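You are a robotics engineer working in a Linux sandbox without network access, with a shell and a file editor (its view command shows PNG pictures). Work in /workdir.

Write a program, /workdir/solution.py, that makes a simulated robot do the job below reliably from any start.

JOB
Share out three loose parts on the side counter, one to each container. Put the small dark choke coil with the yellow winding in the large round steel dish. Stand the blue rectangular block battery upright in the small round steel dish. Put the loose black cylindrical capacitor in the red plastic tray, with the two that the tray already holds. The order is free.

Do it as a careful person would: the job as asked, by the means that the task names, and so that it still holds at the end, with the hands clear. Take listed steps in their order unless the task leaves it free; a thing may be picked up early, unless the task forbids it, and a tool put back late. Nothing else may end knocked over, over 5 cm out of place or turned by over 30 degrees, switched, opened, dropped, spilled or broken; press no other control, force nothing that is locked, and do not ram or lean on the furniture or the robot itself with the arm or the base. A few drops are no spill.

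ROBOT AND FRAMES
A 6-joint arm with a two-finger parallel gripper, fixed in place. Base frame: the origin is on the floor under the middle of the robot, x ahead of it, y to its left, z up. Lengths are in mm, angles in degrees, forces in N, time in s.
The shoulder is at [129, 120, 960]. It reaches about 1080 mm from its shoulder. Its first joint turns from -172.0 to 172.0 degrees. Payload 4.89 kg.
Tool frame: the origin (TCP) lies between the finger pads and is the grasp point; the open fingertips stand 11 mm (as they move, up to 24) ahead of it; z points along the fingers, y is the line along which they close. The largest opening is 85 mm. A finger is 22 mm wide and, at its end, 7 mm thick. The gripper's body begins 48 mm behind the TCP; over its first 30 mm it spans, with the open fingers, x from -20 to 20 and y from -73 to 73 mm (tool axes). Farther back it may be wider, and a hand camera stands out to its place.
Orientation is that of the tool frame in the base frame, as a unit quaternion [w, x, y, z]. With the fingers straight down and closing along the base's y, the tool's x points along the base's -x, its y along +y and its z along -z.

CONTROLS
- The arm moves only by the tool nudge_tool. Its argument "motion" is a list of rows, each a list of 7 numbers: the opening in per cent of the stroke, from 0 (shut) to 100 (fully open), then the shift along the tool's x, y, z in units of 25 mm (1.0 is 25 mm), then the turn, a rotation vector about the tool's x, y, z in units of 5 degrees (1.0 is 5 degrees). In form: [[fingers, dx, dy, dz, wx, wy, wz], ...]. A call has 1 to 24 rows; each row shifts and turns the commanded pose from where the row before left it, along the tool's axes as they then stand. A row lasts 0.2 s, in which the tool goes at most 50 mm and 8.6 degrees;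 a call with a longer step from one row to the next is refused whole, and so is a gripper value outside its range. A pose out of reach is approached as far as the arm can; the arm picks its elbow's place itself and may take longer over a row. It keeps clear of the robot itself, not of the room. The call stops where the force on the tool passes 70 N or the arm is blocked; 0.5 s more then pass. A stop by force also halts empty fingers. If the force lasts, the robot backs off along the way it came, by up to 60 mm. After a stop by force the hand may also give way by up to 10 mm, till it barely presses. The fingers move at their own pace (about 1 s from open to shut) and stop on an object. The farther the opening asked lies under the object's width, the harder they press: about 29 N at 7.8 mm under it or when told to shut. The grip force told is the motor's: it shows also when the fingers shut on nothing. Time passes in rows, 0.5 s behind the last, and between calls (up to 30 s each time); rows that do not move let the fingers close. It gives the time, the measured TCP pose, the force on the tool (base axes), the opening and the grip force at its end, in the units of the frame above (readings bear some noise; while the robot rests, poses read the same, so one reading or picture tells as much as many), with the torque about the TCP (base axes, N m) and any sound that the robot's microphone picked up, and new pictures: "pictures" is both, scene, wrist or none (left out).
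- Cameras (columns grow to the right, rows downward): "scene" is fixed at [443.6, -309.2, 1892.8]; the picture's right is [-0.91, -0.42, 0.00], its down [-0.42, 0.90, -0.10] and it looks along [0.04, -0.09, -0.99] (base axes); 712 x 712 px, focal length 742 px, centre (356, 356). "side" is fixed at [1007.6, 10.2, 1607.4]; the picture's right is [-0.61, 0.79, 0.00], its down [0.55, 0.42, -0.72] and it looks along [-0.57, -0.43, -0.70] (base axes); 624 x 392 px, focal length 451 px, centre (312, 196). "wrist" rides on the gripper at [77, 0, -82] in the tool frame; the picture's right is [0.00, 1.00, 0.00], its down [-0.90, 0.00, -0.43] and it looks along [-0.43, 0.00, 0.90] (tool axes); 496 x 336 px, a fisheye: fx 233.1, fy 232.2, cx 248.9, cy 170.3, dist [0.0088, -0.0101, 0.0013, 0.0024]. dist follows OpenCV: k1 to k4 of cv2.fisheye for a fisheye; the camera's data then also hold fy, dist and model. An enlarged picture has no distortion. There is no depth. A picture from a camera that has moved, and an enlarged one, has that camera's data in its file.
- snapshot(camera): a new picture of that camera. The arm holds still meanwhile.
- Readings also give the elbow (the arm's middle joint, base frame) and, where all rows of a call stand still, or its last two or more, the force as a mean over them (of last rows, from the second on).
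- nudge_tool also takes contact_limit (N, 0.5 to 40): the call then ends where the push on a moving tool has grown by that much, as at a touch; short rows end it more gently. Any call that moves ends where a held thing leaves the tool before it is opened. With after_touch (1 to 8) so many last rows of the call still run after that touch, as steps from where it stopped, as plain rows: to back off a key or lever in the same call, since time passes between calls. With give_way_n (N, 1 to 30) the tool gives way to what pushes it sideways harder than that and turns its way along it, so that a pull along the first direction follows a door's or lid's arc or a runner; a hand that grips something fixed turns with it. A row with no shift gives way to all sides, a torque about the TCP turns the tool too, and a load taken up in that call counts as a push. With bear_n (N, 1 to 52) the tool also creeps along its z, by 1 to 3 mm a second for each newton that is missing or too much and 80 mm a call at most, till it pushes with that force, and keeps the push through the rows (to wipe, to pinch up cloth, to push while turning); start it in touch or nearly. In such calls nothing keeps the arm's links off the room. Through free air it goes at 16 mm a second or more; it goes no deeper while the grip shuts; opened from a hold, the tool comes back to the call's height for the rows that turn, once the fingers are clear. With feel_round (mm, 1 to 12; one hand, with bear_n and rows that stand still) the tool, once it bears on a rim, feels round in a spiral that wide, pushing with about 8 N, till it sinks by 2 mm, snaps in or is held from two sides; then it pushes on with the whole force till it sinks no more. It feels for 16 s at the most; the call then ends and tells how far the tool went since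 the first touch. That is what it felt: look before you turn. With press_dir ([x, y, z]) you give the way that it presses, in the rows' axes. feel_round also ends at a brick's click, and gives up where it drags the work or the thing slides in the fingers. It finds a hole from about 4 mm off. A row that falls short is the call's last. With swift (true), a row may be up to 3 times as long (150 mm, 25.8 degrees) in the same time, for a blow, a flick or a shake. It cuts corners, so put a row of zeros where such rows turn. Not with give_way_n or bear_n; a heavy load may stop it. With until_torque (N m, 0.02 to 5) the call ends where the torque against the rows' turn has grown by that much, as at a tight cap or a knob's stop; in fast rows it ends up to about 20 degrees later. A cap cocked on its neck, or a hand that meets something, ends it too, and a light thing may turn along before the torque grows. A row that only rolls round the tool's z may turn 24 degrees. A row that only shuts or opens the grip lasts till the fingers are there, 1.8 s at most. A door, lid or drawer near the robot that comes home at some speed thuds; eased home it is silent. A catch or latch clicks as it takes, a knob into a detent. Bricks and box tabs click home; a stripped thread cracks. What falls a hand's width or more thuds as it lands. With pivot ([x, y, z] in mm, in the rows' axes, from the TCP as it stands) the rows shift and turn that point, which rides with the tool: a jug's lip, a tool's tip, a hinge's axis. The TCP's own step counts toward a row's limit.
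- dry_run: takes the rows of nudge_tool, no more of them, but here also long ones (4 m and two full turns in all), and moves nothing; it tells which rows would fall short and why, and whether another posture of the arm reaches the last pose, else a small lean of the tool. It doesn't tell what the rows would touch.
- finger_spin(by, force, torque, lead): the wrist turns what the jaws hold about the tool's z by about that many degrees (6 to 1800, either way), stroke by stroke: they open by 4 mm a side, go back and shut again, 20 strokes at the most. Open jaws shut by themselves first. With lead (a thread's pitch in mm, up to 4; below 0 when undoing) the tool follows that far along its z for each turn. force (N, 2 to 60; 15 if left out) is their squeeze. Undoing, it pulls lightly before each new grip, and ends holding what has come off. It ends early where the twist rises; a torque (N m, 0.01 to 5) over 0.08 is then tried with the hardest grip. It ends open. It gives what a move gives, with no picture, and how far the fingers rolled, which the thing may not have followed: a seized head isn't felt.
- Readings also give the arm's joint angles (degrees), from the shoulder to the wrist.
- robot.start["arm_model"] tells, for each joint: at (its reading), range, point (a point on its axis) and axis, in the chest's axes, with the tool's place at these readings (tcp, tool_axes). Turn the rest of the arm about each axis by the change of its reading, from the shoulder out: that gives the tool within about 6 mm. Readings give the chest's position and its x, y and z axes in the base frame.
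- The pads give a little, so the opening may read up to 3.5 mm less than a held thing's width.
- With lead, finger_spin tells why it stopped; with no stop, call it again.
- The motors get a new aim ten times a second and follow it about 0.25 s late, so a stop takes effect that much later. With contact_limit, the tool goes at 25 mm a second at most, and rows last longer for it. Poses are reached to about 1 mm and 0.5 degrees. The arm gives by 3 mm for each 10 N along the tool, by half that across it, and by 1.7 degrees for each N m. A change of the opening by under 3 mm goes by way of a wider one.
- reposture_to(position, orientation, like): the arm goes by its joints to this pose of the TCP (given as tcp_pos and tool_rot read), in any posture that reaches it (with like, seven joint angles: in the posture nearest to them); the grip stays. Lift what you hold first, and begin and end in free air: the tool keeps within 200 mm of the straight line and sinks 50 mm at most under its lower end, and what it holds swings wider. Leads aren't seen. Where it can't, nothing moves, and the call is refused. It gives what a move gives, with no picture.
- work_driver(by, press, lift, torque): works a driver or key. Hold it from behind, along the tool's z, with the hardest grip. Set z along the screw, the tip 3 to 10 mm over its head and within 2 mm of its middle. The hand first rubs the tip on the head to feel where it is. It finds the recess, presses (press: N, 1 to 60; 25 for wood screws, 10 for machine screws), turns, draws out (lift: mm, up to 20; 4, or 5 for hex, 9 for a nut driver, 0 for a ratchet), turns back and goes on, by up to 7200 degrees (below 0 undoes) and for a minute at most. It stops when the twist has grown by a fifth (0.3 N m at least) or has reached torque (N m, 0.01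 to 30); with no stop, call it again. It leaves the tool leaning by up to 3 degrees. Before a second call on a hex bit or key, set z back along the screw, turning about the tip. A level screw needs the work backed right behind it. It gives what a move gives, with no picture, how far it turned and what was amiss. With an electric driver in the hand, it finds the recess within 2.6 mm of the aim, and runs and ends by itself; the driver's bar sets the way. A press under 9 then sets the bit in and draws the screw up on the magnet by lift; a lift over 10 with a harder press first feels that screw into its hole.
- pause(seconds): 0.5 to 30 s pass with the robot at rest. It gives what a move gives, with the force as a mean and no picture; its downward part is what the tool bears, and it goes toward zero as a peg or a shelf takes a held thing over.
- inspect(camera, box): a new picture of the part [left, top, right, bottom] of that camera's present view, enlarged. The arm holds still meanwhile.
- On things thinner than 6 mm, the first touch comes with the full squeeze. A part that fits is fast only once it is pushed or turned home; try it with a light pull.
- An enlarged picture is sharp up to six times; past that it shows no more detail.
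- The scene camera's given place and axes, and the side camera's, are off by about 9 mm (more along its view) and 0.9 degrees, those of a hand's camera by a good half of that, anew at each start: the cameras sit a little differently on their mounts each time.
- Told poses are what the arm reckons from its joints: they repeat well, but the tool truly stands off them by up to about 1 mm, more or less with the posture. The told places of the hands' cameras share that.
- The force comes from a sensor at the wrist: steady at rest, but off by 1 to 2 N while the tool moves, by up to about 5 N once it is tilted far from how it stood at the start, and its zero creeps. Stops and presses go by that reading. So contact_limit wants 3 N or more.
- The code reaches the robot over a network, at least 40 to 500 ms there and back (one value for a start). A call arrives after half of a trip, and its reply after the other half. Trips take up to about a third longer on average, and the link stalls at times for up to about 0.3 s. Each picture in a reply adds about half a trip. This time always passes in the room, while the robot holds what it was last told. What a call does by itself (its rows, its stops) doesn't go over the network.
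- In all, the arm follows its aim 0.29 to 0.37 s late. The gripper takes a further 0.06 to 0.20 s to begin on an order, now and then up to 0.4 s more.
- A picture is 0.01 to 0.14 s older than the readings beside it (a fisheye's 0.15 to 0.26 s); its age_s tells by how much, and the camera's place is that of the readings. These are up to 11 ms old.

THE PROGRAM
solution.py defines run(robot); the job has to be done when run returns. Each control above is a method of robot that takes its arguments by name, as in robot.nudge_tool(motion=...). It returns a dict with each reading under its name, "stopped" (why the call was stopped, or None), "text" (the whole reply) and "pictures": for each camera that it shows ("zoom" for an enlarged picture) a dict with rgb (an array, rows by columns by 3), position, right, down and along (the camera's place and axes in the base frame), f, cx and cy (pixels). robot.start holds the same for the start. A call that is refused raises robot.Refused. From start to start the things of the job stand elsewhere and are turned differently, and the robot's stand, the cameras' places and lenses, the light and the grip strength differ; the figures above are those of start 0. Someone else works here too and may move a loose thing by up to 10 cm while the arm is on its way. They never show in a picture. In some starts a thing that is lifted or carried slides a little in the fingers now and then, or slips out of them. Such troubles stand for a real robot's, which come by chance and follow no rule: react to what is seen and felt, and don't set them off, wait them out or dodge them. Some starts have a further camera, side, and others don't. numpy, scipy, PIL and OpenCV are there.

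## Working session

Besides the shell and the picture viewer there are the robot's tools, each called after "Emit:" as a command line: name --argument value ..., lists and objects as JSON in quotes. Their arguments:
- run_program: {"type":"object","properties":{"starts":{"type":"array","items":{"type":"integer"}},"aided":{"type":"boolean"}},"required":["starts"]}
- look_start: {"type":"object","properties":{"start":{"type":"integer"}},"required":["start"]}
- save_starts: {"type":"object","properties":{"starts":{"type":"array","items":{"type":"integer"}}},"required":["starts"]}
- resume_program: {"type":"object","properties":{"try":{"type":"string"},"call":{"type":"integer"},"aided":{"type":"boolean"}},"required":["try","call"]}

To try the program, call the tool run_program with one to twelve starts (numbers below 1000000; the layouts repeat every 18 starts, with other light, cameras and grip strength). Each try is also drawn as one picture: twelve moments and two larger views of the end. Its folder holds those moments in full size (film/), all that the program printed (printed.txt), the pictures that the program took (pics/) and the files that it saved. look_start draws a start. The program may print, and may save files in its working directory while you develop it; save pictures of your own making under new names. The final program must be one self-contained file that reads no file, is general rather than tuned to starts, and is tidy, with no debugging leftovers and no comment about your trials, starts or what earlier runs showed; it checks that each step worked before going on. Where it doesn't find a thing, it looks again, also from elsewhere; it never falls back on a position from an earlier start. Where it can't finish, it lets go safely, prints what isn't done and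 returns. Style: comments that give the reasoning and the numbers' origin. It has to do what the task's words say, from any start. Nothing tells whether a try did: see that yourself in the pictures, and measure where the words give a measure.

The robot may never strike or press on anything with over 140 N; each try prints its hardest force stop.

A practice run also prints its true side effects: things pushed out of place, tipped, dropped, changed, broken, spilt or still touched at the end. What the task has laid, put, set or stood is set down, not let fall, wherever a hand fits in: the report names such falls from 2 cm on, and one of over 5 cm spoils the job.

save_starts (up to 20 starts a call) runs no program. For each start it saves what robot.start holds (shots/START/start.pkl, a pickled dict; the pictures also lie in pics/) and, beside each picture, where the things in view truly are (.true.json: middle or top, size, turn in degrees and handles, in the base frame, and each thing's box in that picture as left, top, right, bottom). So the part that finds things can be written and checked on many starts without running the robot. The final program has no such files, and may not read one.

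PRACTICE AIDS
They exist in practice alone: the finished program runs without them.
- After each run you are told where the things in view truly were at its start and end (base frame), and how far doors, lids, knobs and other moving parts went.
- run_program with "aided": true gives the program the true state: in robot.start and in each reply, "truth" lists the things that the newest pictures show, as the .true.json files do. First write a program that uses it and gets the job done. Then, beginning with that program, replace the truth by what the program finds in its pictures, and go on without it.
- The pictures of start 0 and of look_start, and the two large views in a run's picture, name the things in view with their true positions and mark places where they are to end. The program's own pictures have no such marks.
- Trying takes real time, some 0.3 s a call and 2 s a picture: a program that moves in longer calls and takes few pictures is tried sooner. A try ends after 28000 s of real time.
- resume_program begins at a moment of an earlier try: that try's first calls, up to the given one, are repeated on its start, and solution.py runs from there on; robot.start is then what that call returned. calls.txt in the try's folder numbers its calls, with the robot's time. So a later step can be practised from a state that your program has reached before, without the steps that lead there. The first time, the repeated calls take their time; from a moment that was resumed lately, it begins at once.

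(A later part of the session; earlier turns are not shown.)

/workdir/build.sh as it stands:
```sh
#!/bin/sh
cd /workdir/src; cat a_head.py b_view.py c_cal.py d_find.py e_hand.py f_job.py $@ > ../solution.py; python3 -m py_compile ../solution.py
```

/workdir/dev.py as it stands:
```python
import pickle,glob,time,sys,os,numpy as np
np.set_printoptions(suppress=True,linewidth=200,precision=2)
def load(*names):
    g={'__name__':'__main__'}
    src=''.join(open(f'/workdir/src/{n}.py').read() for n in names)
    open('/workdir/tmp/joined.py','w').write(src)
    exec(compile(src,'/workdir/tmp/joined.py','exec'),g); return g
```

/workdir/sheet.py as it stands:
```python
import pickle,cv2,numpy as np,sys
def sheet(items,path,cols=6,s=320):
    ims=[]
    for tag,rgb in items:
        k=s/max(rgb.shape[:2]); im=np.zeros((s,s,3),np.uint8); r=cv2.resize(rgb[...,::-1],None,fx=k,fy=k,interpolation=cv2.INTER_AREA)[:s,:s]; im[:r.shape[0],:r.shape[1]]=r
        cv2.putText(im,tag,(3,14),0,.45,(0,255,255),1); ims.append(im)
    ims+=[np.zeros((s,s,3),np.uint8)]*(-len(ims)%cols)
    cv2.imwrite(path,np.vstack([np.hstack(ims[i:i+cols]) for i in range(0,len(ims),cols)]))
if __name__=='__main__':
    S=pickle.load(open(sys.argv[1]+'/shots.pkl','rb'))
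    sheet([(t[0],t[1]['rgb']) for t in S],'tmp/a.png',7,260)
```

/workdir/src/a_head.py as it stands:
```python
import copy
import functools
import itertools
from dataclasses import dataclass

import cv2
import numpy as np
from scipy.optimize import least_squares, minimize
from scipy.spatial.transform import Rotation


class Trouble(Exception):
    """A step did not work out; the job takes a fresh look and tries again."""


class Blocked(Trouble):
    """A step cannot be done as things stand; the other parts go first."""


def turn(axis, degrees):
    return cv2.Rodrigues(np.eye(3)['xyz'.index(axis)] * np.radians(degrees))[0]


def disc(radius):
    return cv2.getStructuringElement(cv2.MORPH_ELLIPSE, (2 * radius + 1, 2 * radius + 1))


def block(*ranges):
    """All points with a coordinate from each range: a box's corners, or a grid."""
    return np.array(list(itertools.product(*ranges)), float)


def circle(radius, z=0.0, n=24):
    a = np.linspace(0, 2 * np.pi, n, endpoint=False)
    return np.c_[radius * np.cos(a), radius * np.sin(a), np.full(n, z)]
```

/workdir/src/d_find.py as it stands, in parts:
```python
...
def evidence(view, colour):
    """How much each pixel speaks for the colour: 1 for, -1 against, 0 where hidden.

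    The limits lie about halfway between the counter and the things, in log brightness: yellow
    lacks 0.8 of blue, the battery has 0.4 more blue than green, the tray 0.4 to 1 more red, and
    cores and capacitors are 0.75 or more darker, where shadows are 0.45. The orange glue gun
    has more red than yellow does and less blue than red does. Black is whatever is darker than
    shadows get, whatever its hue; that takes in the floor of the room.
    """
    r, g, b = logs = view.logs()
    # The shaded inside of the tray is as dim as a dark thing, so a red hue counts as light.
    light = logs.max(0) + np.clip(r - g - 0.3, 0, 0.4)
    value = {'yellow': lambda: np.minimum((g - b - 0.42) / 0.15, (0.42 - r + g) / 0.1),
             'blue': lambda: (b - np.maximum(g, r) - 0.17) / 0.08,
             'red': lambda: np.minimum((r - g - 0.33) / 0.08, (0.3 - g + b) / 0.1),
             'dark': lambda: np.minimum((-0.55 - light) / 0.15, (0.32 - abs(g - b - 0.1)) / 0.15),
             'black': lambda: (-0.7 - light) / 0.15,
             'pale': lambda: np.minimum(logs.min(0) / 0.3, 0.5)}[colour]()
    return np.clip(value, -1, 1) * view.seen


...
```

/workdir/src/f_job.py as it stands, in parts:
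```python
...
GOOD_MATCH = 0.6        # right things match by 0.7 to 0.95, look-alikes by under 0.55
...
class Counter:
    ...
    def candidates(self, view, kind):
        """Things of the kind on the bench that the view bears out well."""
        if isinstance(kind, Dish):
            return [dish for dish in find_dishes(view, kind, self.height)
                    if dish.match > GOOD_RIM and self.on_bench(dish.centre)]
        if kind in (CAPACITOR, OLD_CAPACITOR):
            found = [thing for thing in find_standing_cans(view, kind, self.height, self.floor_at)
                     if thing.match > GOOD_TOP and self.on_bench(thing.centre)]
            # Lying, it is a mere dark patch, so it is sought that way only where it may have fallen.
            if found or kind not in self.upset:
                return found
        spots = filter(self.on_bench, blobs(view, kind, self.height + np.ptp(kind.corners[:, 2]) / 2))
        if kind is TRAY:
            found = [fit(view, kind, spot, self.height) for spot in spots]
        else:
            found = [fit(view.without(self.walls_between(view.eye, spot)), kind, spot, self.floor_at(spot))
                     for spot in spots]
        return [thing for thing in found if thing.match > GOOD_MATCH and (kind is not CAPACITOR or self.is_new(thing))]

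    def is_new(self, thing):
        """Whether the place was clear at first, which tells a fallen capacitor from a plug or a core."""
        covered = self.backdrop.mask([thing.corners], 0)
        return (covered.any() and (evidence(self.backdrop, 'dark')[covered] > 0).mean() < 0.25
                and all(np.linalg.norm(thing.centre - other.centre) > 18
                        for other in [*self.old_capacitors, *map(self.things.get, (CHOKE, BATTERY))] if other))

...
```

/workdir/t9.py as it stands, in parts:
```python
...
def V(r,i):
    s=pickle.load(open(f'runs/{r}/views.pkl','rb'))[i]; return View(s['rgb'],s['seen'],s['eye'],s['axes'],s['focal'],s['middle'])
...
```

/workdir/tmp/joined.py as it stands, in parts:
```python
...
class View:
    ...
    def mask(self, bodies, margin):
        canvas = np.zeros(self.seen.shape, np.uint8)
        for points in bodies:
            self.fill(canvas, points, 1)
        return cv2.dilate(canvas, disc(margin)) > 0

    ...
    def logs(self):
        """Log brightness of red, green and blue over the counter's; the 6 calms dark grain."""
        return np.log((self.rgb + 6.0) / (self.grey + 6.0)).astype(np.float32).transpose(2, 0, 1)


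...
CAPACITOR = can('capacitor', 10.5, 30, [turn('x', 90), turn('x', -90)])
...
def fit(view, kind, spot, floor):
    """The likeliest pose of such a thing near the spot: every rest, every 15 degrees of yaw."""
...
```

```bash
cd /workdir && sed -n 330,660p src/f_job.py
```

```text
    # Looking

    def picture(self, camera, box):
        """An enlarged picture: sharper than the plain one, and free of the fisheye's distortion."""
        reply = self.robot.inspect(camera=camera, box=[int(edge) for edge in box])
        view = View.of(reply['pictures']['zoom']).remounted(self.mount_errors[camera])
        pieces = finger_pieces(self.arm.gap)
        if self.held:
            load = self.held[1].load
            pieces.append(np.vstack([load, load - SLIDE * self.arm.axes[2]]))
        return view.without([piece @ self.arm.axes.T + self.arm.pose[:3] for piece in pieces])

    def hand_picture(self, target, half):
        """What the hand camera shows within `half` mm of the target."""
        lens = self.robot.start['pictures']['wrist']
        sight = self.arm.axes.T @ (target - self.arm.pose[:3]) - HAND_EYE
        x, y, z = np.array([[0, 1, 0], [-0.902, 0, -0.431], [-0.431, 0, 0.902]]) @ sight
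        # In a fisheye the distance from the centre goes with the angle off the axis.
        pixel = (lens['cx'], lens['cy']) + np.array([x, y]) * lens['f'] * np.arctan2(np.hypot(x, y), z) / max(np.hypot(x, y), 1e-6)
        size = np.array(lens['rgb'].shape[1::-1])
        radius = min(lens['f'] * np.arctan(half / np.linalg.norm(sight)), 140)
        pixel = np.clip(pixel, radius, size - radius)
        return self.picture('wrist', [*(pixel - radius), *(pixel + radius)])

    def look_from_above(self, spot, half, height, shift=(0, 0)):
        target = np.r_[spot[:2], self.counter.height]
        planner = Planner(self.arm, self.counter)
        self.travel(planner, planner.viewpoint(target + (*shift, height), target))
        return self.hand_picture(target, half)

    def overview(self):
        """The scene camera's picture with the arm out of its way."""
        self.travel(Planner(self.arm, self.counter), ASIDE)
        picture = self.robot.snapshot(camera='scene')['pictures']['scene']
        return View.of(picture).remounted(self.mount_errors['scene'])

    def calibrate(self):
        """Measures how both cameras really sit, and the counter's height."""
        self.arm.move(self.arm.pose + max(ASIDE[2] - self.arm.pose[2], 0) * UPWARD)
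        self.arm.move(ASIDE)
        scene = View.of(self.robot.snapshot(camera='scene')['pictures']['scene'])
        # The place to calibrate over: the middle of the grey counter at a handy reach.
        logs = scene.logs()
        neutral = (np.ptp(logs, axis=0) < 0.08) & (abs(logs.mean(0)) < 0.3)
        grey = scene.lift(np.argwhere(neutral)[:, ::-1], COUNTER_GUESS)
        distance = np.linalg.norm(grey[:, :2], axis=1)
        centre = np.median(grey[(distance > 550) & (distance < 800)], 0)
        for closer in (1.0, 0.9):
            self.counter = Counter(centre * (closer, closer, 1))
            planner, views = Planner(self.arm, self.counter), []
            # Turns about the vertical show the camera's sideways error, tilts and changes of
            # height its error along the view, and different aims the scale.
            for yaw, tilt, height, *aim in ((40, 0, 300, 60, 0), (40, 25, 340, -50, -40), (-45, 0, 380, 0, 0),
                                            (-130, 25, 320, 30, -60), (-130, 0, 340, -40, 50)):
                axes, target = orient(yaw, tilt), self.counter.centre + (*aim, 0)
                sight = axes @ BEST_SIGHT
                pose = np.r_[target + sight * height / sight[2] - axes @ HAND_EYE, yaw, tilt]
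                pose = next(filter(planner.reaches, (pose * (k, k, 1, 1, 1) for k in np.arange(1, 0.6, -0.03))), None)
                if pose is not None:
                    self.arm.move(pose)
                    views.append(self.hand_picture(target, 250))
            result = calibrate(views, scene, self.counter.centre)
            if result is not None:
                self.mount_errors = {'wrist': result[:6], 'scene': result[6:12]}
                centre = np.r_[centre[:2], result[12]]
                self.counter = Counter(centre, find_bench(scene.remounted(result[6:12]), centre))
                return
        raise Trouble('the cameras could not be calibrated')

    def survey(self, kinds):
        """Seeks the things all over the counter: with the scene camera, then with the hand's."""
        scene = self.overview()
        missing = [kind for kind in kinds if kind in HOMES or not self.counter.update([scene], kind)]
        # Small parts want more detail: three by three overlapping tiles, where there is counter.
        size = np.array(scene.seen.shape[::-1])
        samples = block(*[np.linspace(0, 0.4, 5)] * 2)
        tiles = [self.picture('scene', [*(corner * size), *((corner + 0.4) * size)])
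                 for corner in block(*[(0, 0.3, 0.6)] * 2)
                 if missing and any(map(self.counter.on_bench, scene.lift((corner + samples) * size, self.counter.height)))]
        missing = [kind for kind in missing if not self.counter.update(tiles, kind)]
        if self.counter.backdrop is None:
            parts = [thing.corners for kind, thing in self.counter.things.items() if kind in HOMES]
            self.counter.backdrop = scene.without(parts)
        self.counter.upset.update(missing)
        missing = [kind for kind in missing if not self.counter.update(tiles, kind)]
        for shift in block((0, -200, 200), (0, -200, 200), (0,)):
            if missing and self.counter.on_bench(self.counter.centre + shift):
                try:
                    view = self.look_from_above(self.counter.centre + shift, 220, 340)
                except Trouble:
                    continue
                missing = [kind for kind in missing if not self.counter.update([view], kind)]
        return missing

    def examine(self, kind):
        """The thing as seen from straight above, where its rest and its neighbours show best."""
        counter = self.counter
        missed = kind not in counter.things
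        for _ in range(4):
            if missed and self.survey([kind]):
                break
            spot = counter.things[kind].centre
            # The picture reaches over 100 mm beyond the thing, in case someone has moved it.
            view = self.look_from_above(spot, *((130, 280) if kind in HOMES else (220, 340)))
            missed = not counter.update([view], kind)
            thing = counter.things[kind]
            if missed or np.linalg.norm((thing.centre - spot)[:2]) > 30:
                continue
            if kind is TRAY:
                counter.update_tray_contents(view)
            if kind in HOMES:
                counter.update_clutter(view, thing)
            if kind is BATTERY and not thing.upright:
                self.find_terminals(thing)
            return thing
        raise Blocked(f'the {kind.name} is nowhere to be seen')

    def find_terminals(self, battery):
        """Turns a lying battery end for end if need be, after a slanting look at each end."""
        plainness = []
        for end in (1, -1):
            try:
                view = self.look_from_above(battery.centre, 50, 280, shift=end * 130 * battery.axes[:2, 2])
            except Trouble:
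                plainness.append(0.85)      # between a plain end and one with terminals
                continue
            face = view.mask([battery.place(block((-10, 10), (-5, 5), (22 * end,)))], 0) & view.seen
            plainness.append((evidence(view, 'blue')[face] > 0).mean() if face.any() else 0.85)
        if plainness[0] > plainness[1]:
            battery.centre = battery.centre - 3 * battery.axes[:, 2]
            battery.axes = turn('z', 180) @ battery.axes

    # Moving

    def travel(self, planner, goal):
        points = hand_points(round(self.arm.gap))
        if self.held:
            points = np.vstack([points, self.held[1].load])
        for pose in planner.path(goal, points):
            self.move(pose, 25 if self.held else 40)

    def move(self, pose, step):
        """A move after which, stopped or not, a held part is checked to be still there."""
        try:
            self.arm.move(pose, step)
        finally:
            if self.held:
                self.check_hold()

    def check_hold(self):
        """The fingers are told to shut, so they close up as soon as the part has left them."""
        arm, (kind, grasp) = self.arm, self.held
        if arm.gap > grasp.width - 6:
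            return
        arm.fingers(0)
        if arm.gap > 4:
            grasp.width = round(arm.gap)
            raise Trouble('it has shifted in the fingers')
        self.held = None
        self.fallen.add(kind)
        self.counter.things[kind].centre[:2] = arm.pose[:2]
        arm.fingers(grasp.width)
        raise Trouble('it slipped out of the fingers')

    def pick(self, part, grasp, planner):
        arm = self.arm
        arm.fingers(grasp.opening)
        hover = planner.hover(part, grasp.pose)
        self.travel(planner, hover + 25 * UPWARD)
        arm.move(hover, 15)
        # A last look from close by: the part may have been moved while the arm was on its way.
        view = self.hand_picture(part.centre, 55)
        if not planner.is_hidden(part, view.eye):
            again = self.counter.track(view, part)
            shift = again.centre - part.centre
            twist = Rotation.from_matrix(again.axes @ part.axes.T).as_rotvec(degrees=True)[2]
            if again.match < STILL_THERE or np.linalg.norm(shift) > 5 or abs(twist) > 10:
                raise Trouble('it is no longer where it was')
            grasp.pose = grasp.pose + np.r_[shift / 2, 0, 0]
        arm.move(planner.hover(part, grasp.pose))
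        self.counter.upset.add(part.kind)
        if arm.feel(grasp.pose, 5):
            raise Trouble('the hand met something on its way down')
        arm.fingers(0)
        if abs(arm.gap - grasp.width) > 5:
            arm.fingers(grasp.opening)
            raise Trouble('the fingers did not close on it as planned')
        self.held = part.kind, grasp
        self.move(arm.pose + 30 * UPWARD, 10)

    def set_down(self, pose):
        """Lowers the held part till it stands, and only then lets go."""
        arm, (kind, grasp) = self.arm, self.held
        self.move(np.r_[pose[:2], arm.pose[2], pose[3:]], 10)
        touched = arm.feel(pose + (SLIDE + 4) * UPWARD, 5)
        self.check_hold()
        if touched:
            raise Trouble('something is in the way of setting it down')
        # A touch counts once a second one comes at the same height.
        heights = [np.inf]
        while len(heights) < 2 or abs(heights[-1] - heights[-2]) > 1.5:
            touched = arm.feel(pose - 7 * UPWARD, 1.5)
            self.check_hold()
            heights.append(arm.pose[2])
            if not touched or len(heights) > 6:
                raise Trouble('no support was felt under it')
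        if heights[-1] > pose[2] + SLIDE:
            raise Trouble('it came to rest too high')
        arm.fingers(grasp.width + 12)
        self.held = None
        self.fallen.discard(kind)
        self.counter.things[kind].centre = carried(grasp.load.mean(0), arm.pose)
        arm.move(arm.pose + 45 * UPWARD, 10)

    def put(self, planner):
        """Carries the held part over its container, makes sure of that, and sets the part down."""
        kind, grasp = self.held
        counter, home, confirmed = self.counter, HOMES[kind], False
        for _ in range(4):
            _, pose = planner.place(grasp, home)
            if pose is None:
                raise Blocked(f'there is no room in the {home.name}')
            container = counter.things[home]
            rim = container.corners[:, 2].max() if home is TRAY else counter.height + home.height
            self.travel(planner, pose + (rim + 32 - carried(grasp.load, pose)[:, 2].min()) * UPWARD)
            if confirmed:
                return self.set_down(pose)
            view = self.hand_picture(container.centre, 200 if home is TRAY else home.rim + 50)
            again = counter.track(view, container)
            shift = again.centre - container.centre
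            if again.match > STILL_THERE and np.linalg.norm(shift) < (10 if home is TRAY else 6):
                return self.set_down(pose)
            # It has been moved, or the hand hides too much of it: look from higher up.
            confirmed = np.linalg.norm(self.examine(home).centre - container.centre) < 5
            planner = Planner(self.arm, counter, but=kind)
        raise Trouble(f'the {home.name} does not stay in its place')

    def free_hand(self):
        """Leaves the hand empty and clear; a part still held goes back where it was taken."""
        arm = self.arm
        if self.held:
            kind, grasp = self.held
            try:
                self.check_hold()
                self.travel(Planner(arm, self.counter, but=kind), grasp.pose + 70 * UPWARD)
                self.set_down(grasp.pose)
            except Trouble:
                if self.held:
                    # As a last resort it goes straight down, till it bears on whatever is there.
                    arm.feel(np.r_[arm.pose[:2], self.counter.height, arm.pose[3:]], 3)
                    arm.fingers(grasp.width + 12)
                    self.held = None
        arm.move(arm.pose + max(self.counter.height + 90 - arm.pose[2], 0) * UPWARD, 15)

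    # The job

    def deliver(self, part, patient):
        """Takes the part to its container; if `patient`, only where there is good room for it."""
        planner = Planner(self.arm, self.counter, but=part.kind)
        grasp = planner.grasp(part, HOMES[part.kind])
        if patient and (grasp is None or grasp.room < 5):
            raise Blocked('it is hemmed in')
        if grasp:
            self.pick(part, grasp, planner)
            return self.put(planner)
        # No grasp serves both ends, so it first goes to open counter, to be taken anew from there.
        grasp = planner.grasp(part, None)
        if grasp is None:
            raise Blocked('there is no room to grasp it')
        _, pose = planner.place(grasp, None)
        self.pick(part, grasp, planner)
        self.travel(planner, pose + 50 * UPWARD)
        self.set_down(pose)

    def work(self):
        self.calibrate()
        self.survey([TRAY, SMALL_DISH, LARGE_DISH, *HOMES])
        counter = self.counter
        tries = dict.fromkeys(HOMES, 0)
        while queue := [kind for kind in self.undone if tries[kind] < TRIES]:
            kind = queue[0]
            try:
                self.free_hand()
                # The tray stands in the way of much, so its place is measured closely at the outset.
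                if not any(tries.values()) and TRAY in counter.things:
                    self.examine(TRAY)
                if HOMES[kind] not in counter.things:
                    self.examine(HOMES[kind])
                part = self.examine(kind)
                # What has merely fallen into its place is taken up again and set down properly.
                if counter.is_home(part) and kind not in self.fallen:
                    self.undone.remove(kind)
                    continue
                # Handling one part may disturb another, so the job ends only when all three have
                # been seen in their places with none touched since.
                self.undone += [other for other in HOMES if other not in self.undone]
                self.deliver(part, patient=counter.is_home(part) or (tries[kind] == 0 and len(queue) > 1))
            except (Trouble, self.robot.Refused) as trouble:
                print(f'{kind.name}: {trouble}')
                if isinstance(trouble, Blocked):
                    self.fallen.discard(kind)
                    self.undone.remove(kind)
                    self.undone.append(kind)
            tries[kind] += 1


def run(robot):
    job = Job(robot)
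    try:
        job.work()
        job.free_hand()
        job.travel(Planner(job.arm, job.counter), ASIDE)
    except (Trouble, robot.Refused) as trouble:
        print(f'Stopped: {trouble}')
    for kind in job.undone:
        print(f'Not done: the {kind.name} is not known to be in the {HOMES[kind].name}.')
    if not job.undone:
        print('Done: each part was seen in its container.')
```

```bash
cd /workdir && ls runs | tail -30; cat runs/011_start11/printed.txt; cut -c1-230 runs/011_start11/log.txt | grep -v '^    go' | head -120
```

```text
006_start23
006_start24
006_start25
006_start26
006_start27
006_start28
006_start29
006_start30
006_start32
007_start1
007_start13
007_start7
008_start1
008_start10
008_start12
008_start13
008_start14
008_start15
008_start17
008_start2
008_start3
008_start5
009_start10
009_start15
010_start10
010_start15
011_start11
011_start4
011_start6
011_start9
TEST no way to lay battery
capacitor: TEST laid down
TEST no way to lay choke
capacitor: the capacitor is nowhere to be seen
Done: each part was seen in its container.
CAL [583.2, -299.8, 789.6] [4.0, 3.3, 6.8, -0.2, -0.6, 0.4] [0.3, 5.1, -20.2, 0.3, 0.0, 0.6] 5.5s
  cand 4 tray 0.5s tray@[360.7, -239.0, 852.1] yaw 180 z[0.0, 0.0, 1.0] m0.97
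  cand 4 small dish 0.5s small dish@[590.4, -557.4, 789.6] yaw 0 z[0.0, 0.0, 1.0] m0.81
  cand 4 large dish 0.6s large dish@[796.0, -461.4, 789.6] yaw 0 z[0.0, 0.0, 1.0] m0.75
  cand 13 battery 0.6s battery@[540.1, -51.6, 813.6] yaw 7 z[0.0, 0.0, 1.0] m0.82
  cand 13 battery 0.6s battery@[540.1, -51.6, 813.6] yaw 7 z[0.0, 0.0, 1.0] m0.82
  cand 13 capacitor 0.7s capacitor@[581.0, -201.8, 804.6] yaw 0 z[0.0, 0.0, 1.0] m0.90
  cand 13 capacitor 0.8s capacitor@[581.3, -201.7, 804.6] yaw 0 z[0.0, 0.0, 1.0] m0.90
  cand 13 choke 0.8s choke@[773.1, -228.3, 805.6] yaw 21 z[0.0, 0.0, 1.0] m0.91 choke@[773.3, -228.1, 805.6] yaw 20 z[0.0, 0.0, 1.0] m0.91
SURVEY 15.1s missing [] 
   tray@[360.7, -239.0, 852.1] yaw 180 z[0.0, 0.0, 1.0] m0.97 
   small dish@[590.4, -557.4, 789.6] yaw 0 z[0.0, 0.0, 1.0] m0.81 
   large dish@[796.0, -461.4, 789.6] yaw 0 z[0.0, 0.0, 1.0] m0.75 
   battery@[540.1, -51.6, 813.6] yaw 7 z[0.0, 0.0, 1.0] m0.82 
   capacitor@[581.0, -201.8, 804.6] yaw 0 z[0.0, 0.0, 1.0] m0.90 
   choke@[773.3, -228.1, 805.6] yaw 20 z[0.0, 0.0, 1.0] m0.91
  cand 14 tray 0.2s tray@[363.4, -240.7, 852.1] yaw 179 z[0.0, 0.0, 1.0] m0.97
  cand 14 old capacitor 0.8s old capacitor@[383.6, -272.7, 802.6] yaw 0 z[0.0, 0.0, 1.0] m0.92 old capacitor@[345.6, -282.6, 802.6] yaw 0 z[0.0, 0.0, 1.0] m0.92
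EXAMINE tray@[363.4, -240.7, 852.1] yaw 179 z[0.0, 0.0, 1.0] m0.97  0
  cand 15 battery 0.3s battery@[540.7, -51.9, 813.6] yaw 9 z[0.0, 0.0, 1.0] m0.85
EXAMINE battery@[540.7, -51.9, 813.6] yaw 9 z[0.0, 0.0, 1.0] m0.85  1278
  place small dish 12.0 [590.4, -557.4, 836.9, 0.0, 0.0] 0.1s
PLAN battery small dish [540.7, -51.9, 832.9, 8.7, 0.0] 17 33 0 room 45.6 0.5s
  settle 16 battery@[540.8, -52.1, 813.6] yaw 8 z[0.0, 0.0, 1.0] m0.86 [0.1, -0.2, 0.0]
PICKED 17.6
  place small dish 11.9 [590.4, -557.4, 836.9, 15.0, 0.0] 0.1s
SET
  cand 18 battery 0.5s battery@[591.8, -559.3, 817.6] yaw 15 z[0.0, 0.0, 1.0] m0.89
EXAMINE battery@[591.8, -559.3, 817.6] yaw 15 z[0.0, 0.0, 1.0] m0.89 home 619
  cand 19 capacitor 0.2s capacitor@[581.6, -201.3, 804.6] yaw 0 z[0.0, 0.0, 1.0] m0.91
EXAMINE capacitor@[581.6, -201.3, 804.6] yaw 0 z[0.0, 0.0, 1.0] m0.91  290
  place tray 7.4 [339.5, -228.5, 821.8, -0.5, 0.0] 0.2s
  place tray -inf None 0.2s
  place tray 5.8 [319.3, -240.3, 823.8, -0.5, 15.0] 0.3s
  place tray 5.8 [321.8, -240.3, 824.1, -0.5, 25.0] 0.3s
  place tray -inf None 0.4s
  place tray -inf None 0.3s
  place tray -inf None 0.4s
  place tray 9.4 [327.5, -228.4, 829.8, -0.5, 0.0] 0.3s
  place tray -inf None 0.2s
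  place tray -inf None 0.3s
  place tray -inf None 0.3s
  place tray 10.2 [342.9, -226.6, 829.2, 29.5, 15.0] 0.3s
PLAN capacitor tray [581.6, -201.3, 817.8, 15.0, 0.0] 21 37 0 room 45.0 5.9s
  ! pick TEST laid down
  cand 21 capacitor 0.6s capacitor@[579.5, -207.4, 800.1] yaw 165 z[0.3, 1.0, 0.0] m0.69
EXAMINE capacitor@[579.5, -207.4, 800.1] yaw 165 z[0.3, 1.0, 0.0] m0.69  957
  place tray 6.6 [339.5, -228.5, 821.8, -0.5, 0.0] 0.3s
  place tray -inf None 0.2s
  place tray 4.6 [343.4, -228.5, 823.8, -0.5, 15.0] 0.3s
  place tray 6.2 [339.5, -228.5, 821.2, -0.5, 0.0] 0.3s
  place tray -inf None 0.3s
  place tray 3.2 [405.0, -241.1, 824.1, -180.5, 25.0] 0.2s
  place tray -inf None 0.2s
  place tray 4.9 [319.2, -240.3, 823.3, -0.5, 15.0] 0.3s
  place tray -inf None 0.3s
  place tray -inf None 0.2s
  place tray 5.0 [321.6, -240.3, 823.7, -0.5, 25.0] 0.2s
  place tray -inf None 0.3s
  place tray -inf None 0.3s
  place tray -inf None 0.2s
  place tray -inf None 0.2s
  place tray -inf None 0.3s
PLAN capacitor tray [579.5, -207.4, 817.8, -104.5, 0.0] 21 37 0 room 73.0 4.7s
  settle 22 capacitor@[579.2, -207.2, 800.1] yaw 165 z[0.3, 1.0, 0.0] m0.63 [-0.3, 0.3, 0.0]
PICKED 22.0
  place tray 6.6 [339.5, -228.5, 821.8, -0.5, 0.0] 0.2s
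  settle 23 tray@[365.9, -242.4, 852.1] yaw 180 z[0.0, 0.0, 1.0] m0.97 [2.5, -1.7, 0.0]
SET
  cand 24 capacitor 0.7s capacitor@[338.0, -230.0, 804.1] yaw 88 z[1.0, -0.0, 0.0] m0.69
EXAMINE capacitor@[338.0, -230.0, 804.1] yaw 88 z[1.0, -0.0, 0.0] m0.69 home 11
  cand 25 choke 0.4s choke@[773.3, -228.0, 805.6] yaw 22 z[0.0, 0.0, 1.0] m0.93 choke@[773.2, -228.0, 805.6] yaw 20 z[0.0, 0.0, 1.0] m0.93
EXAMINE choke@[773.3, -228.0, 805.6] yaw 22 z[0.0, 0.0, 1.0] m0.93  4400
  place large dish 12.0 [796.0, -461.4, 831.0, 0.0, 0.0] 0.1s
PLAN choke large dish [773.3, -228.0, 817.0, 21.8, 0.0] 33 49 0 room 20.9 0.3s
  settle 26 choke@[773.4, -227.9, 805.6] yaw 21 z[0.0, 0.0, 1.0] m0.91 [0.1, 0.0, 0.0]
PICKED 33.6
  place large dish 11.9 [796.0, -461.4, 831.0, 15.0, 0.0] 0.1s
SET
  cand 28 choke 0.6s choke@[796.7, -462.6, 819.6] yaw 15 z[0.0, 0.0, 1.0] m0.93 choke@[796.8, -462.6, 819.6] yaw 15 z[0.0, 0.0, 1.0] m0.93
EXAMINE choke@[796.8, -462.6, 819.6] yaw 15 z[0.0, 0.0, 1.0] m0.93 home 108
  cand 29 battery 0.6s battery@[591.4, -559.4, 817.6] yaw 15 z[0.0, 0.0, 1.0] m0.89
EXAMINE battery@[591.4, -559.4, 817.6] yaw 15 z[0.0, 0.0, 1.0] m0.89 home 480
  cand 30 capacitor 0.7s capacitor@[426.6, -323.0, 804.1] yaw 162 z[-0.3, -0.9, 0.0] m0.85 capacitor@[337.2, -229.4, 804.1] yaw 89 z[1.0, -0.0, 0.0] m0.71
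  cand 31 capacitor 0.5s capacitor@[337.9, -229.7, 804.1] yaw 91 z[-1.0, -0.0, 0.0] m0.73
  cand 32 capacitor 0.8s capacitor@[427.5, -320.3, 804.1] yaw 156 z[-0.4, -0.9, 0.0] m0.85 capacitor@[337.5, -229.1, 804.1] yaw 90 z[1.0, -0.0, 0.0] m0.71
  cand 33 capacitor 0.6s capacitor@[338.1, -229.5, 804.1] yaw 91 z[-1.0, -0.0, 0.0] m0.74
  ! examine the capacitor is nowhere to be seen
  cand 34 capacitor 0.7s capacitor@[337.8, -229.3, 804.1] yaw 89 z[1.0, -0.0, 0.0] m0.72
EXAMINE capacitor@[337.8, -229.3, 804.1] yaw 89 z[1.0, -0.0, 0.0] m0.72 home 52
```

```bash
cd /workdir && cat t6.py t9.py; ls runs/011_start11 runs/011_start11/film
```

```text
import pickle,sys
from sheet import sheet
S=pickle.load(open(sys.argv[1]+'/views.pkl','rb'))
idx=[int(a) for a in sys.argv[2:]] or range(len(S))
n=len(idx)
sheet([(f"{i} {S[i]['cam']}",S[i]['rgb']) for i in idx],'tmp/a.png',7 if n>12 else min(n,3),240 if n>12 else 560)
from dev import *
from sheet import sheet
globals().update(load('a_head','b_view','c_cal','d_find','e_hand','f_job'))
def V(r,i):
    s=pickle.load(open(f'runs/{r}/views.pkl','rb'))[i]; return View(s['rgb'],s['seen'],s['eye'],s['axes'],s['focal'],s['middle'])
if sys.argv[0]=='t9.py':
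    items=[]
    for r,i in (('008_start14',19),('008_start15',27),('008_start5',15)):
        v=V(r,i); items.append((r,np.where(v.seen[...,None],v.rgb,v.rgb//2)))
    v=V('008_start13',17); p=v.plan(np.array([370,-255,790.]),150,1.0); im=p.rgb.copy(); items.append(('13',p.rgb))
    im[evidence(p,'dark')>0]=(0,255,0); im[evidence(p,'black')>0]=(0,0,255); items.append(('13',im))
    v=V('008_start5',15); p=v.plan(np.array([454,-296,814.]),60,.5); im=p.rgb.copy(); im[evidence(p,'blue')>0]=(0,255,0); im[evidence(p,'black')>0]=(255,0,255); items.append(('5',im))
    sheet(items,'tmp/a.png',3,450)
runs/011_start11:
calls.txt
film
film.png
log.txt
pics
printed.txt
solution.py
views.pkl

runs/011_start11/film:
00_0s.png
01_19s.png
02_32s.png
03_65s.png
04_84s.png
05_97s.png
06_119s.png
07_136s.png
08_166s.png
09_196s.png
10_219s.png
11_255s.png
```

```bash
cd /workdir && python3 t6.py runs/011_start11 24 30 31 32 33 34; grep -n 'go' runs/011_start11/log.txt | sed -n 40,75p | cut -c1-200
```

```text
107:    go [579.3, -206.9, 977.4, -104.6, -0.0] err [-0.3, 0.2, 0.4, -0.0, -0.1]  gap 22.0 F [-0.2, 0.6, -0.1] t 161.8  
108:    go [339.5, -228.5, 977.4, -0.5, 0.0] err [0.4, -0.1, 0.1, -0.2, 0.0]  gap 22.0 F [0.4, 0.5, 0.0] t 165.9  
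109:    go [339.5, -228.5, 974.8, -0.5, 0.0] err [0.6, -0.2, -0.3, 0.3, -0.2]  gap 22.0 F [0.0, 0.3, -0.2] t 167.5  
111:    go [339.5, -228.5, 843.8, -0.5, 0.0] err [-0.3, 0.1, 0.1, -0.2, 0.0]  gap 22.0 F [-0.3, 0.1, 0.1] t 174.7  
112:    go [339.5, -228.5, 814.8, -0.5, 0.0] err [-0.5, 0.5, 7.3, 0.2, 0.3] STOP gap 22.0 F [0.1, 0.3, 0.7] t 178.7 stopped in row 17: the force on the tool changed by as much as was ask 
113:    go [339.5, -228.5, 814.8, -0.5, 0.0] err [-0.5, 0.5, 7.3, 0.2, 0.2] STOP gap 22.0 F [0.2, 0.5, 1.4] t 179.9 stopped in row 3: the force on the tool changed by as much as was aske 
114:    go [338.9, -227.9, 867.1, -0.3, 0.1] err [-0.3, 0.2, -0.4, -0.0, 0.1]  gap 33.2 F [-0.1, 0.6, -0.1] t 183.7  
116:    go [338.6, -227.7, 879.6, -0.3, 0.2] err [0.3, -0.4, 0.3, 0.0, 0.0]  gap 33.2 F [0.0, 0.5, 0.4] t 185.3  
117:    go [338.9, -228.1, 919.9, -0.3, 0.2] err [-0.2, 0.2, -0.2, 0.0, -0.0]  gap 33.2 F [0.0, 0.3, 0.0] t 187.3  
118:    go [387.0, -227.9, 970.5, 0.0, 15.0] err [0.7, -0.0, 0.1, -0.1, -0.1]  gap 33.2 F [-0.5, 0.7, -0.4] t 189.1  
121:    go [826.4, -228.1, 970.5, 0.0, 15.0] err [-1.2, 1.0, 0.2, -0.1, -0.1]  gap 33.2 F [-0.5, 1.1, -0.3] t 193.6  
126:    go [773.3, -228.0, 896.6, 21.8, 0.0] err [0.4, 0.4, 0.3, 0.1, -0.1]  gap 49.2 F [-0.1, 0.5, 0.7] t 198.3  
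127:    go [773.3, -228.0, 871.6, 21.8, 0.0] err [-0.5, 0.2, -0.1, 0.1, -0.1]  gap 49.2 F [-0.2, 1.2, 0.4] t 200.0  
129:    go [773.3, -227.9, 817.0, 21.8, 0.0] err [0.3, -0.4, -0.3, -0.2, 0.0]  gap 49.2 F [-0.1, 0.1, 0.9] t 203.1  
130:    go [773.5, -228.2, 846.7, 21.4, 0.0] err [-0.3, 0.1, -0.1, 0.0, 0.0]  gap 33.6 F [-0.2, 0.4, -1.4] t 207.0  
133:    go [773.2, -228.1, 886.6, 21.4, 0.0] err [0.2, -0.4, 0.3, -0.1, -0.1]  gap 33.6 F [-0.3, 0.4, -1.7] t 208.9  
134:    go [796.0, -461.4, 889.0, 15.0, 0.0] err [1.4, 0.2, -0.6, 0.3, 0.2]  gap 33.6 F [0.3, 0.8, -0.7] t 212.2  
135:    go [796.0, -461.4, 853.0, 15.0, 0.0] err [-0.1, -0.2, 0.4, -0.2, -0.4]  gap 33.6 F [0.0, 0.5, -0.9] t 214.7  
136:    go [796.0, -461.4, 824.0, 15.0, 0.0] err [0.2, 0.3, 6.7, -0.1, 0.0] STOP gap 33.6 F [0.1, 1.0, 0.5] t 219.1 stopped in row 19: the force on the tool changed by as much as was ask 
137:    go [796.0, -461.4, 824.0, 15.0, 0.0] err [0.2, 0.3, 6.7, -0.1, 0.0] STOP gap 33.6 F [-0.2, 0.4, 0.8] t 220.5 stopped in row 4: the force on the tool changed by as much as was aske 
138:    go [796.2, -461.1, 875.7, 14.9, 0.0] err [0.2, -0.1, -0.5, 0.0, 0.0]  gap 44.8 F [-0.5, 0.4, -0.4] t 224.2  
140:    go [796.4, -461.2, 879.6, 14.9, 0.0] err [-0.2, -0.2, 0.2, 0.0, 0.0]  gap 44.8 F [0.1, 1.3, -0.3] t 225.7  
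141:    go [796.2, -461.4, 889.8, 14.9, 0.0] err [0.2, 0.2, -0.1, 0.0, -0.1]  gap 44.8 F [0.1, 0.4, -0.1] t 227.5  
142:    go [822.8, -415.1, 970.5, 60.0, 15.0] err [0.2, -0.2, -0.3, 0.0, 0.2]  gap 44.8 F [-0.5, 0.3, -0.4] t 230.2  
145:    go [618.4, -513.3, 970.5, 60.0, 15.0] err [0.2, -0.4, 0.3, 0.2, 0.1]  gap 44.8 F [-0.2, 1.0, 0.0] t 233.8  
148:    go [364.6, -184.0, 970.5, 60.0, 15.0] err [-0.5, -0.7, -0.2, 0.2, 0.2]  gap 44.8 F [-0.5, 0.6, -0.4] t 238.4  
150:    go [453.1, -277.0, 970.5, 60.0, 15.0] err [-0.3, -0.5, -0.7, 0.1, -0.2]  gap 44.8 F [-0.6, 0.7, -0.2] t 241.6  
152:    go [364.5, -183.6, 970.5, 60.0, 15.0] err [0.5, 1.1, -0.4, -0.2, -0.1]  gap 44.8 F [-0.6, 0.3, -0.3] t 244.6  
154:    go [454.1, -274.3, 970.5, 60.0, 15.0] err [0.1, -0.3, 0.3, -0.3, -0.2]  gap 44.8 F [-0.5, 0.9, -0.2] t 247.8  
157:    go [364.7, -183.5, 970.5, 60.0, 15.0] err [0.1, -0.4, -0.5, 0.3, 0.3]  gap 44.8 F [-0.4, 0.2, 0.1] t 250.8  
160:    go [480.0, 100.0, 1150.0, 0.0, 0.0] err [-0.3, -0.1, 0.2, -0.1, 0.1]  gap 44.8 F [-0.1, 0.5, 0.2] t 255.1  
```

View /workdir/tmp/a.png

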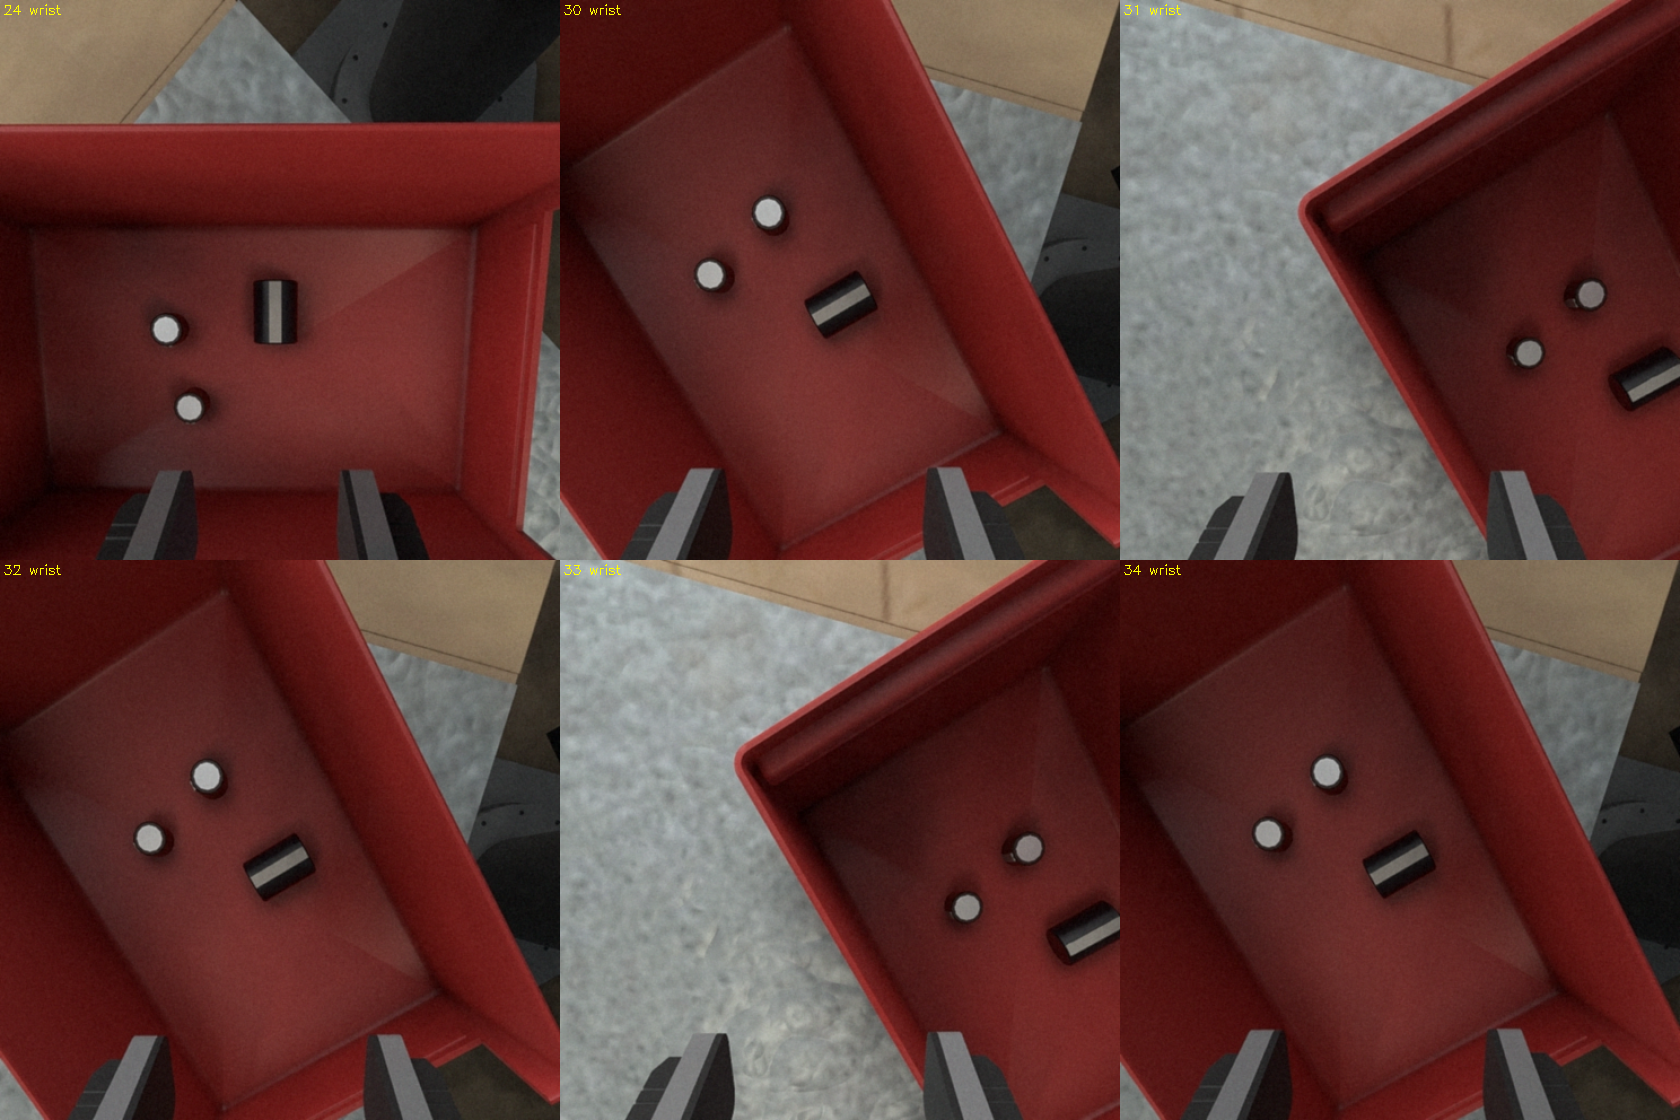

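```bash
cd /workdir && cat dev.py && cat > t12.py <<'E'
from t9 import *
def stats(v,t):
    plan=v.plan(t.centre,45,0.5); m=plan.mask([t.corners],0); r,g,b=L=plan.logs(); lev=L.mean(0)
    ring=plan.mask([t.corners],10)&~plan.mask([t.corners],3)
    return f'rg {np.median((r-g)[m]):.2f} in {np.median(lev[m]):.2f} ring {np.median(lev[ring]):.2f} {np.percentile(lev[ring],20):.2f} max {np.median(L.max(0)[m]):.2f} {np.median(L.max(0)[ring]):.2f}'
for i,spots in ((21,[(579,-207,790)]),(24,[(338,-230,794)]),(30,[(426,-323,794),(337,-229,794)]),(31,[(337,-229,794)]),(32,[(427,-320,794),(337,-229,794)])):
    v=V('011_start11',i)
    for s in spots:
        t=fit(v,CAPACITOR,np.array(s,float),s[2]); print(i,t.centre.round(),round(t.match,2),stats(v,t))
E
python3 t12.py; grep -l "capacitor@.*z\[.*, -\?0.0\] m" runs/*/log.txt
```

```text
import pickle,glob,time,sys,os,numpy as np
np.set_printoptions(suppress=True,linewidth=200,precision=2)
def load(*names):
    g={'__name__':'__main__'}
    src=''.join(open(f'/workdir/src/{n}.py').read() for n in names)
    open('/workdir/tmp/joined.py','w').write(src)
    exec(compile(src,'/workdir/tmp/joined.py','exec'),g); return g
21 [ 579. -208.  800.] 0.69 rg 0.04 in -0.82 ring -0.19 -0.27 max -0.79 -0.18
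24 [ 338. -230.  804.] 0.7 rg 0.17 in -1.67 ring -1.07 -1.21 max -1.36 -0.56
30 [ 427. -323.  804.] 0.85 rg 1.23 in -2.15 ring -2.00 -3.28 max -1.20 -1.08
30 [ 337. -230.  804.] 0.72 rg 0.18 in -1.71 ring -1.14 -1.25 max -1.36 -0.60
31 [ 338. -230.  804.] 0.74 rg 0.27 in -1.84 ring -1.33 -3.19 max -1.25 -0.65
32 [ 427. -321.  804.] 0.85 rg 1.26 in -2.16 ring -1.99 -3.28 max -1.22 -1.10
32 [ 337. -229.  804.] 0.71 rg 0.18 in -1.76 ring -1.17 -1.28 max -1.41 -0.62
runs/007_start1/log.txt
runs/007_start13/log.txt
runs/007_start7/log.txt
runs/011_start11/log.txt
```

```bash
cd /workdir && cat t5.py; ls shots | tr '\n' ' '; ls runs | tr '\n' ' '; nproc
```

```text
from dev import *
from sheet import sheet
globals().update(load('a_head','b_view','c_cal','d_find','e_hand','f_job'))
cal=pickle.load(open('tmp/cal.pkl','rb'))
N={'block battery':BATTERY,'old choke':CHOKE,'scrap tray':TRAY,'screw dish':SMALL_DISH,'sorting dish':LARGE_DISH}
st={}; items=[]; B=[]
for f in list(cal):
    S=pickle.load(open(f,'rb')); x=cal[f]
    sc=[s for s in S if s[0]=='scene'][0]; v=View.of(sc[1]).remounted(x[6:12]); c0=np.array([550,-380,790.])
    C=Counter(c0,find_bench(v,c0)); im=v.rgb.copy(); cv2.polylines(im,[v.project(np.c_[C.outline[:,0],np.full(len(C.outline),790)]).astype(np.int32)],True,(0,255,0),3); B.append((f[14:16],im))
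    T={}
    for tag,pic,truth,pose,gap in S:
        for t in truth:
            n=t['name']
            if n not in N or (n=='old choke' and t['size'][0]<38) or (n=='screw dish' and 'top' not in t): continue
            T[N[n]]=t
        if not tag.startswith(('over','scene','cal2')) or tag=='scene end': continue
        v=View.of(pic).remounted(x[6:12] if tag.startswith('scene') else x[:6])
        for k,t in list(T.items())+[(CAPACITOR,None)]:
            if tag=='scene' and k in HOMES: continue
            c=np.array(t.get('centre',t.get('top'))) if t else np.zeros(3); t0=time.time()
            if isinstance(k,Dish): F=[a for a in find_dishes(v,k,790) if C.on_bench(a.centre)]
            else: F=[fit(v,k,s,790) for s in blobs(v,k,790+np.ptp(k.corners[:,2])/2) if C.on_bench(s)]
            if k is CAPACITOR:
                st_=[a for a in find_standing_cans(v,k,790,lambda p:790) if a.match>.78]
                F=[a for a in F if all(np.linalg.norm(a.centre-b.centre)>30 for b in st_)]
            good=[a for a in F if np.linalg.norm((a.centre-c)[:2])<12]; bad=[a for a in F if np.linalg.norm((a.centre-c)[:2])>=12]
            for a in bad:
                if a.match>(0.38 if isinstance(k,Dish) else .6): items.append((f'{f[14:16]} {tag[:5]} {k.name[:7]} {a.match:.2f}',v.plan(a.centre,100 if k not in HOMES else 50,.5).rgb))
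            g=max(good,key=lambda a:a.match) if good else None
            s=st.setdefault((k.name,tag[:3]),[[],[]]); s[1].append(max([a.match for a in bad]+[0]))
            if g and (tag=='scene' or tag[:3]=='cal' or t['name'] in tag):
                s[0].append((np.linalg.norm((g.centre-c)[:2]),g.match))
                if k is TRAY and abs((np.degrees(np.arctan2(g.axes[1,0],g.axes[0,0]))-t['yaw']+90)%180-90)>3: print('yaw',f,tag)
for k in sorted(st):
    a=np.array(st[k][0]+([] if st[k][0] else [(0,0)])); print(k,len(a),'err',np.percentile(a[:,0],[50,100]),'match',np.percentile(a[:,1],[0,20,50]),'false',np.percentile(st[k][1],[50,100]))
sheet(B,'tmp/b.png',5,280); sheet(items[:40],'tmp/a.png',8,200); print(len(items))
0 1 10 11 12 13 14 15 16 17 2 3 4 5 6 7 8 9 002_start0 003_start0 003_start4 003_start8 004_start0 004_start1 004_start13 005_start0 005_start1 005_start13 006_start20 006_start21 006_start22 006_start23 006_start24 006_start25 006_start26 006_start27 006_start28 006_start29 006_start30 006_start32 007_start1 007_start13 007_start7 008_start1 008_start10 008_start12 008_start13 008_start14 008_start15 008_start17 008_start2 008_start3 008_start5 009_start10 009_start15 010_start10 010_start15 011_start11 011_start4 011_start6 011_start9 2
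```

```bash
cd /workdir && python3 - <<'E'
import re
p='src/d_find.py'; s=open(p).read()
s=s.replace("light = logs.max(0) + np.clip(r - g - 0.3, 0, 0.4)","light = logs.max(0) + np.maximum(r - g - 0.3, 0)")
open(p,'w').write(s)
E
python3 t12.py; timeout 560 python3 t5.py
```

```text
21 [ 579. -208.  800.] 0.69 rg 0.04 in -0.82 ring -0.19 -0.27 max -0.79 -0.18
24 [ 338. -230.  804.] 0.63 rg 0.16 in -1.66 ring -1.07 -1.21 max -1.34 -0.56
30 [ 442. -340.  804.] 0.0 rg 0.03 in -3.28 ring -3.28 -3.28 max -3.26 -3.26
30 [ 337. -229.  804.] 0.65 rg 0.18 in -1.68 ring -1.15 -1.25 max -1.36 -0.60
31 [ 333. -229.  804.] 0.63 rg 0.10 in -1.81 ring -1.60 -3.19 max -1.41 -0.85
32 [ 444. -339.  804.] 0.0 rg 0.03 in -3.28 ring -3.28 -3.28 max -3.26 -3.26
32 [ 338. -229.  804.] 0.64 rg 0.18 in -1.73 ring -1.17 -1.28 max -1.39 -0.62
('battery', 'cal') 13 err [1.2 2.3] match [0.62 0.77 0.8 ] false [0.29 0.33]
('battery', 'ove') 13 err [1.24 2.42] match [0.76 0.81 0.87] false [0.   0.83]
('capacitor', 'cal') 1 err [0. 0.] match [0. 0. 0.] false [0.68 0.95]
('capacitor', 'ove') 1 err [0. 0.] match [0. 0. 0.] false [0.57 0.87]
('choke', 'cal') 13 err [1.33 2.95] match [0.8  0.83 0.84] false [0.   0.44]
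('choke', 'ove') 15 err [1.02 1.82] match [0.91 0.92 0.93] false [0.   0.58]
('large dish', 'cal') 13 err [2.08 3.05] match [0.57 0.64 0.68] false [0.36 0.42]
('large dish', 'ove') 1 err [0. 0.] match [0. 0. 0.] false [0.   0.28]
('large dish', 'sce') 13 err [1.31 3.  ] match [0.62 0.67 0.72] false [0.4  0.54]
('small dish', 'cal') 13 err [1.4  5.82] match [0.45 0.8  0.82] false [0.47 0.51]
('small dish', 'ove') 1 err [0. 0.] match [0. 0. 0.] false [0.25 0.42]
('small dish', 'sce') 13 err [1.65 3.61] match [0.65 0.72 0.77] false [0.45 0.52]
('tray', 'cal') 8 err [5.19 8.23] match [0. 0. 0.] false [0.   0.94]
('tray', 'ove') 1 err [0. 0.] match [0. 0. 0.] false [0. 0.]
('tray', 'sce') 13 err [3.06 6.87] match [0.78 0.95 0.96] false [0.   0.04]
124
```

```bash
cd /workdir && python3 - <<'E'
p='src/f_job.py'; s=open(p).read()
old="""        return [thing for thing in found if thing.match > GOOD_MATCH and (kind is not CAPACITOR or self.is_new(thing))]
"""
new="""        if kind is CAPACITOR:
            # The pale stripe on its sleeve may lie uppermost, which takes a fifth off the match.
            return [thing for thing in found if thing.match > 0.8 * GOOD_MATCH and self.is_new(thing)]
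        return [thing for thing in found if thing.match > GOOD_MATCH]
"""
assert old in s
open(p,'w').write(s.replace(old,new))
E
./build.sh y_test.py z_debug.py; echo "HARNESS='topple'" >> solution.py
```

```text
(no output)
```

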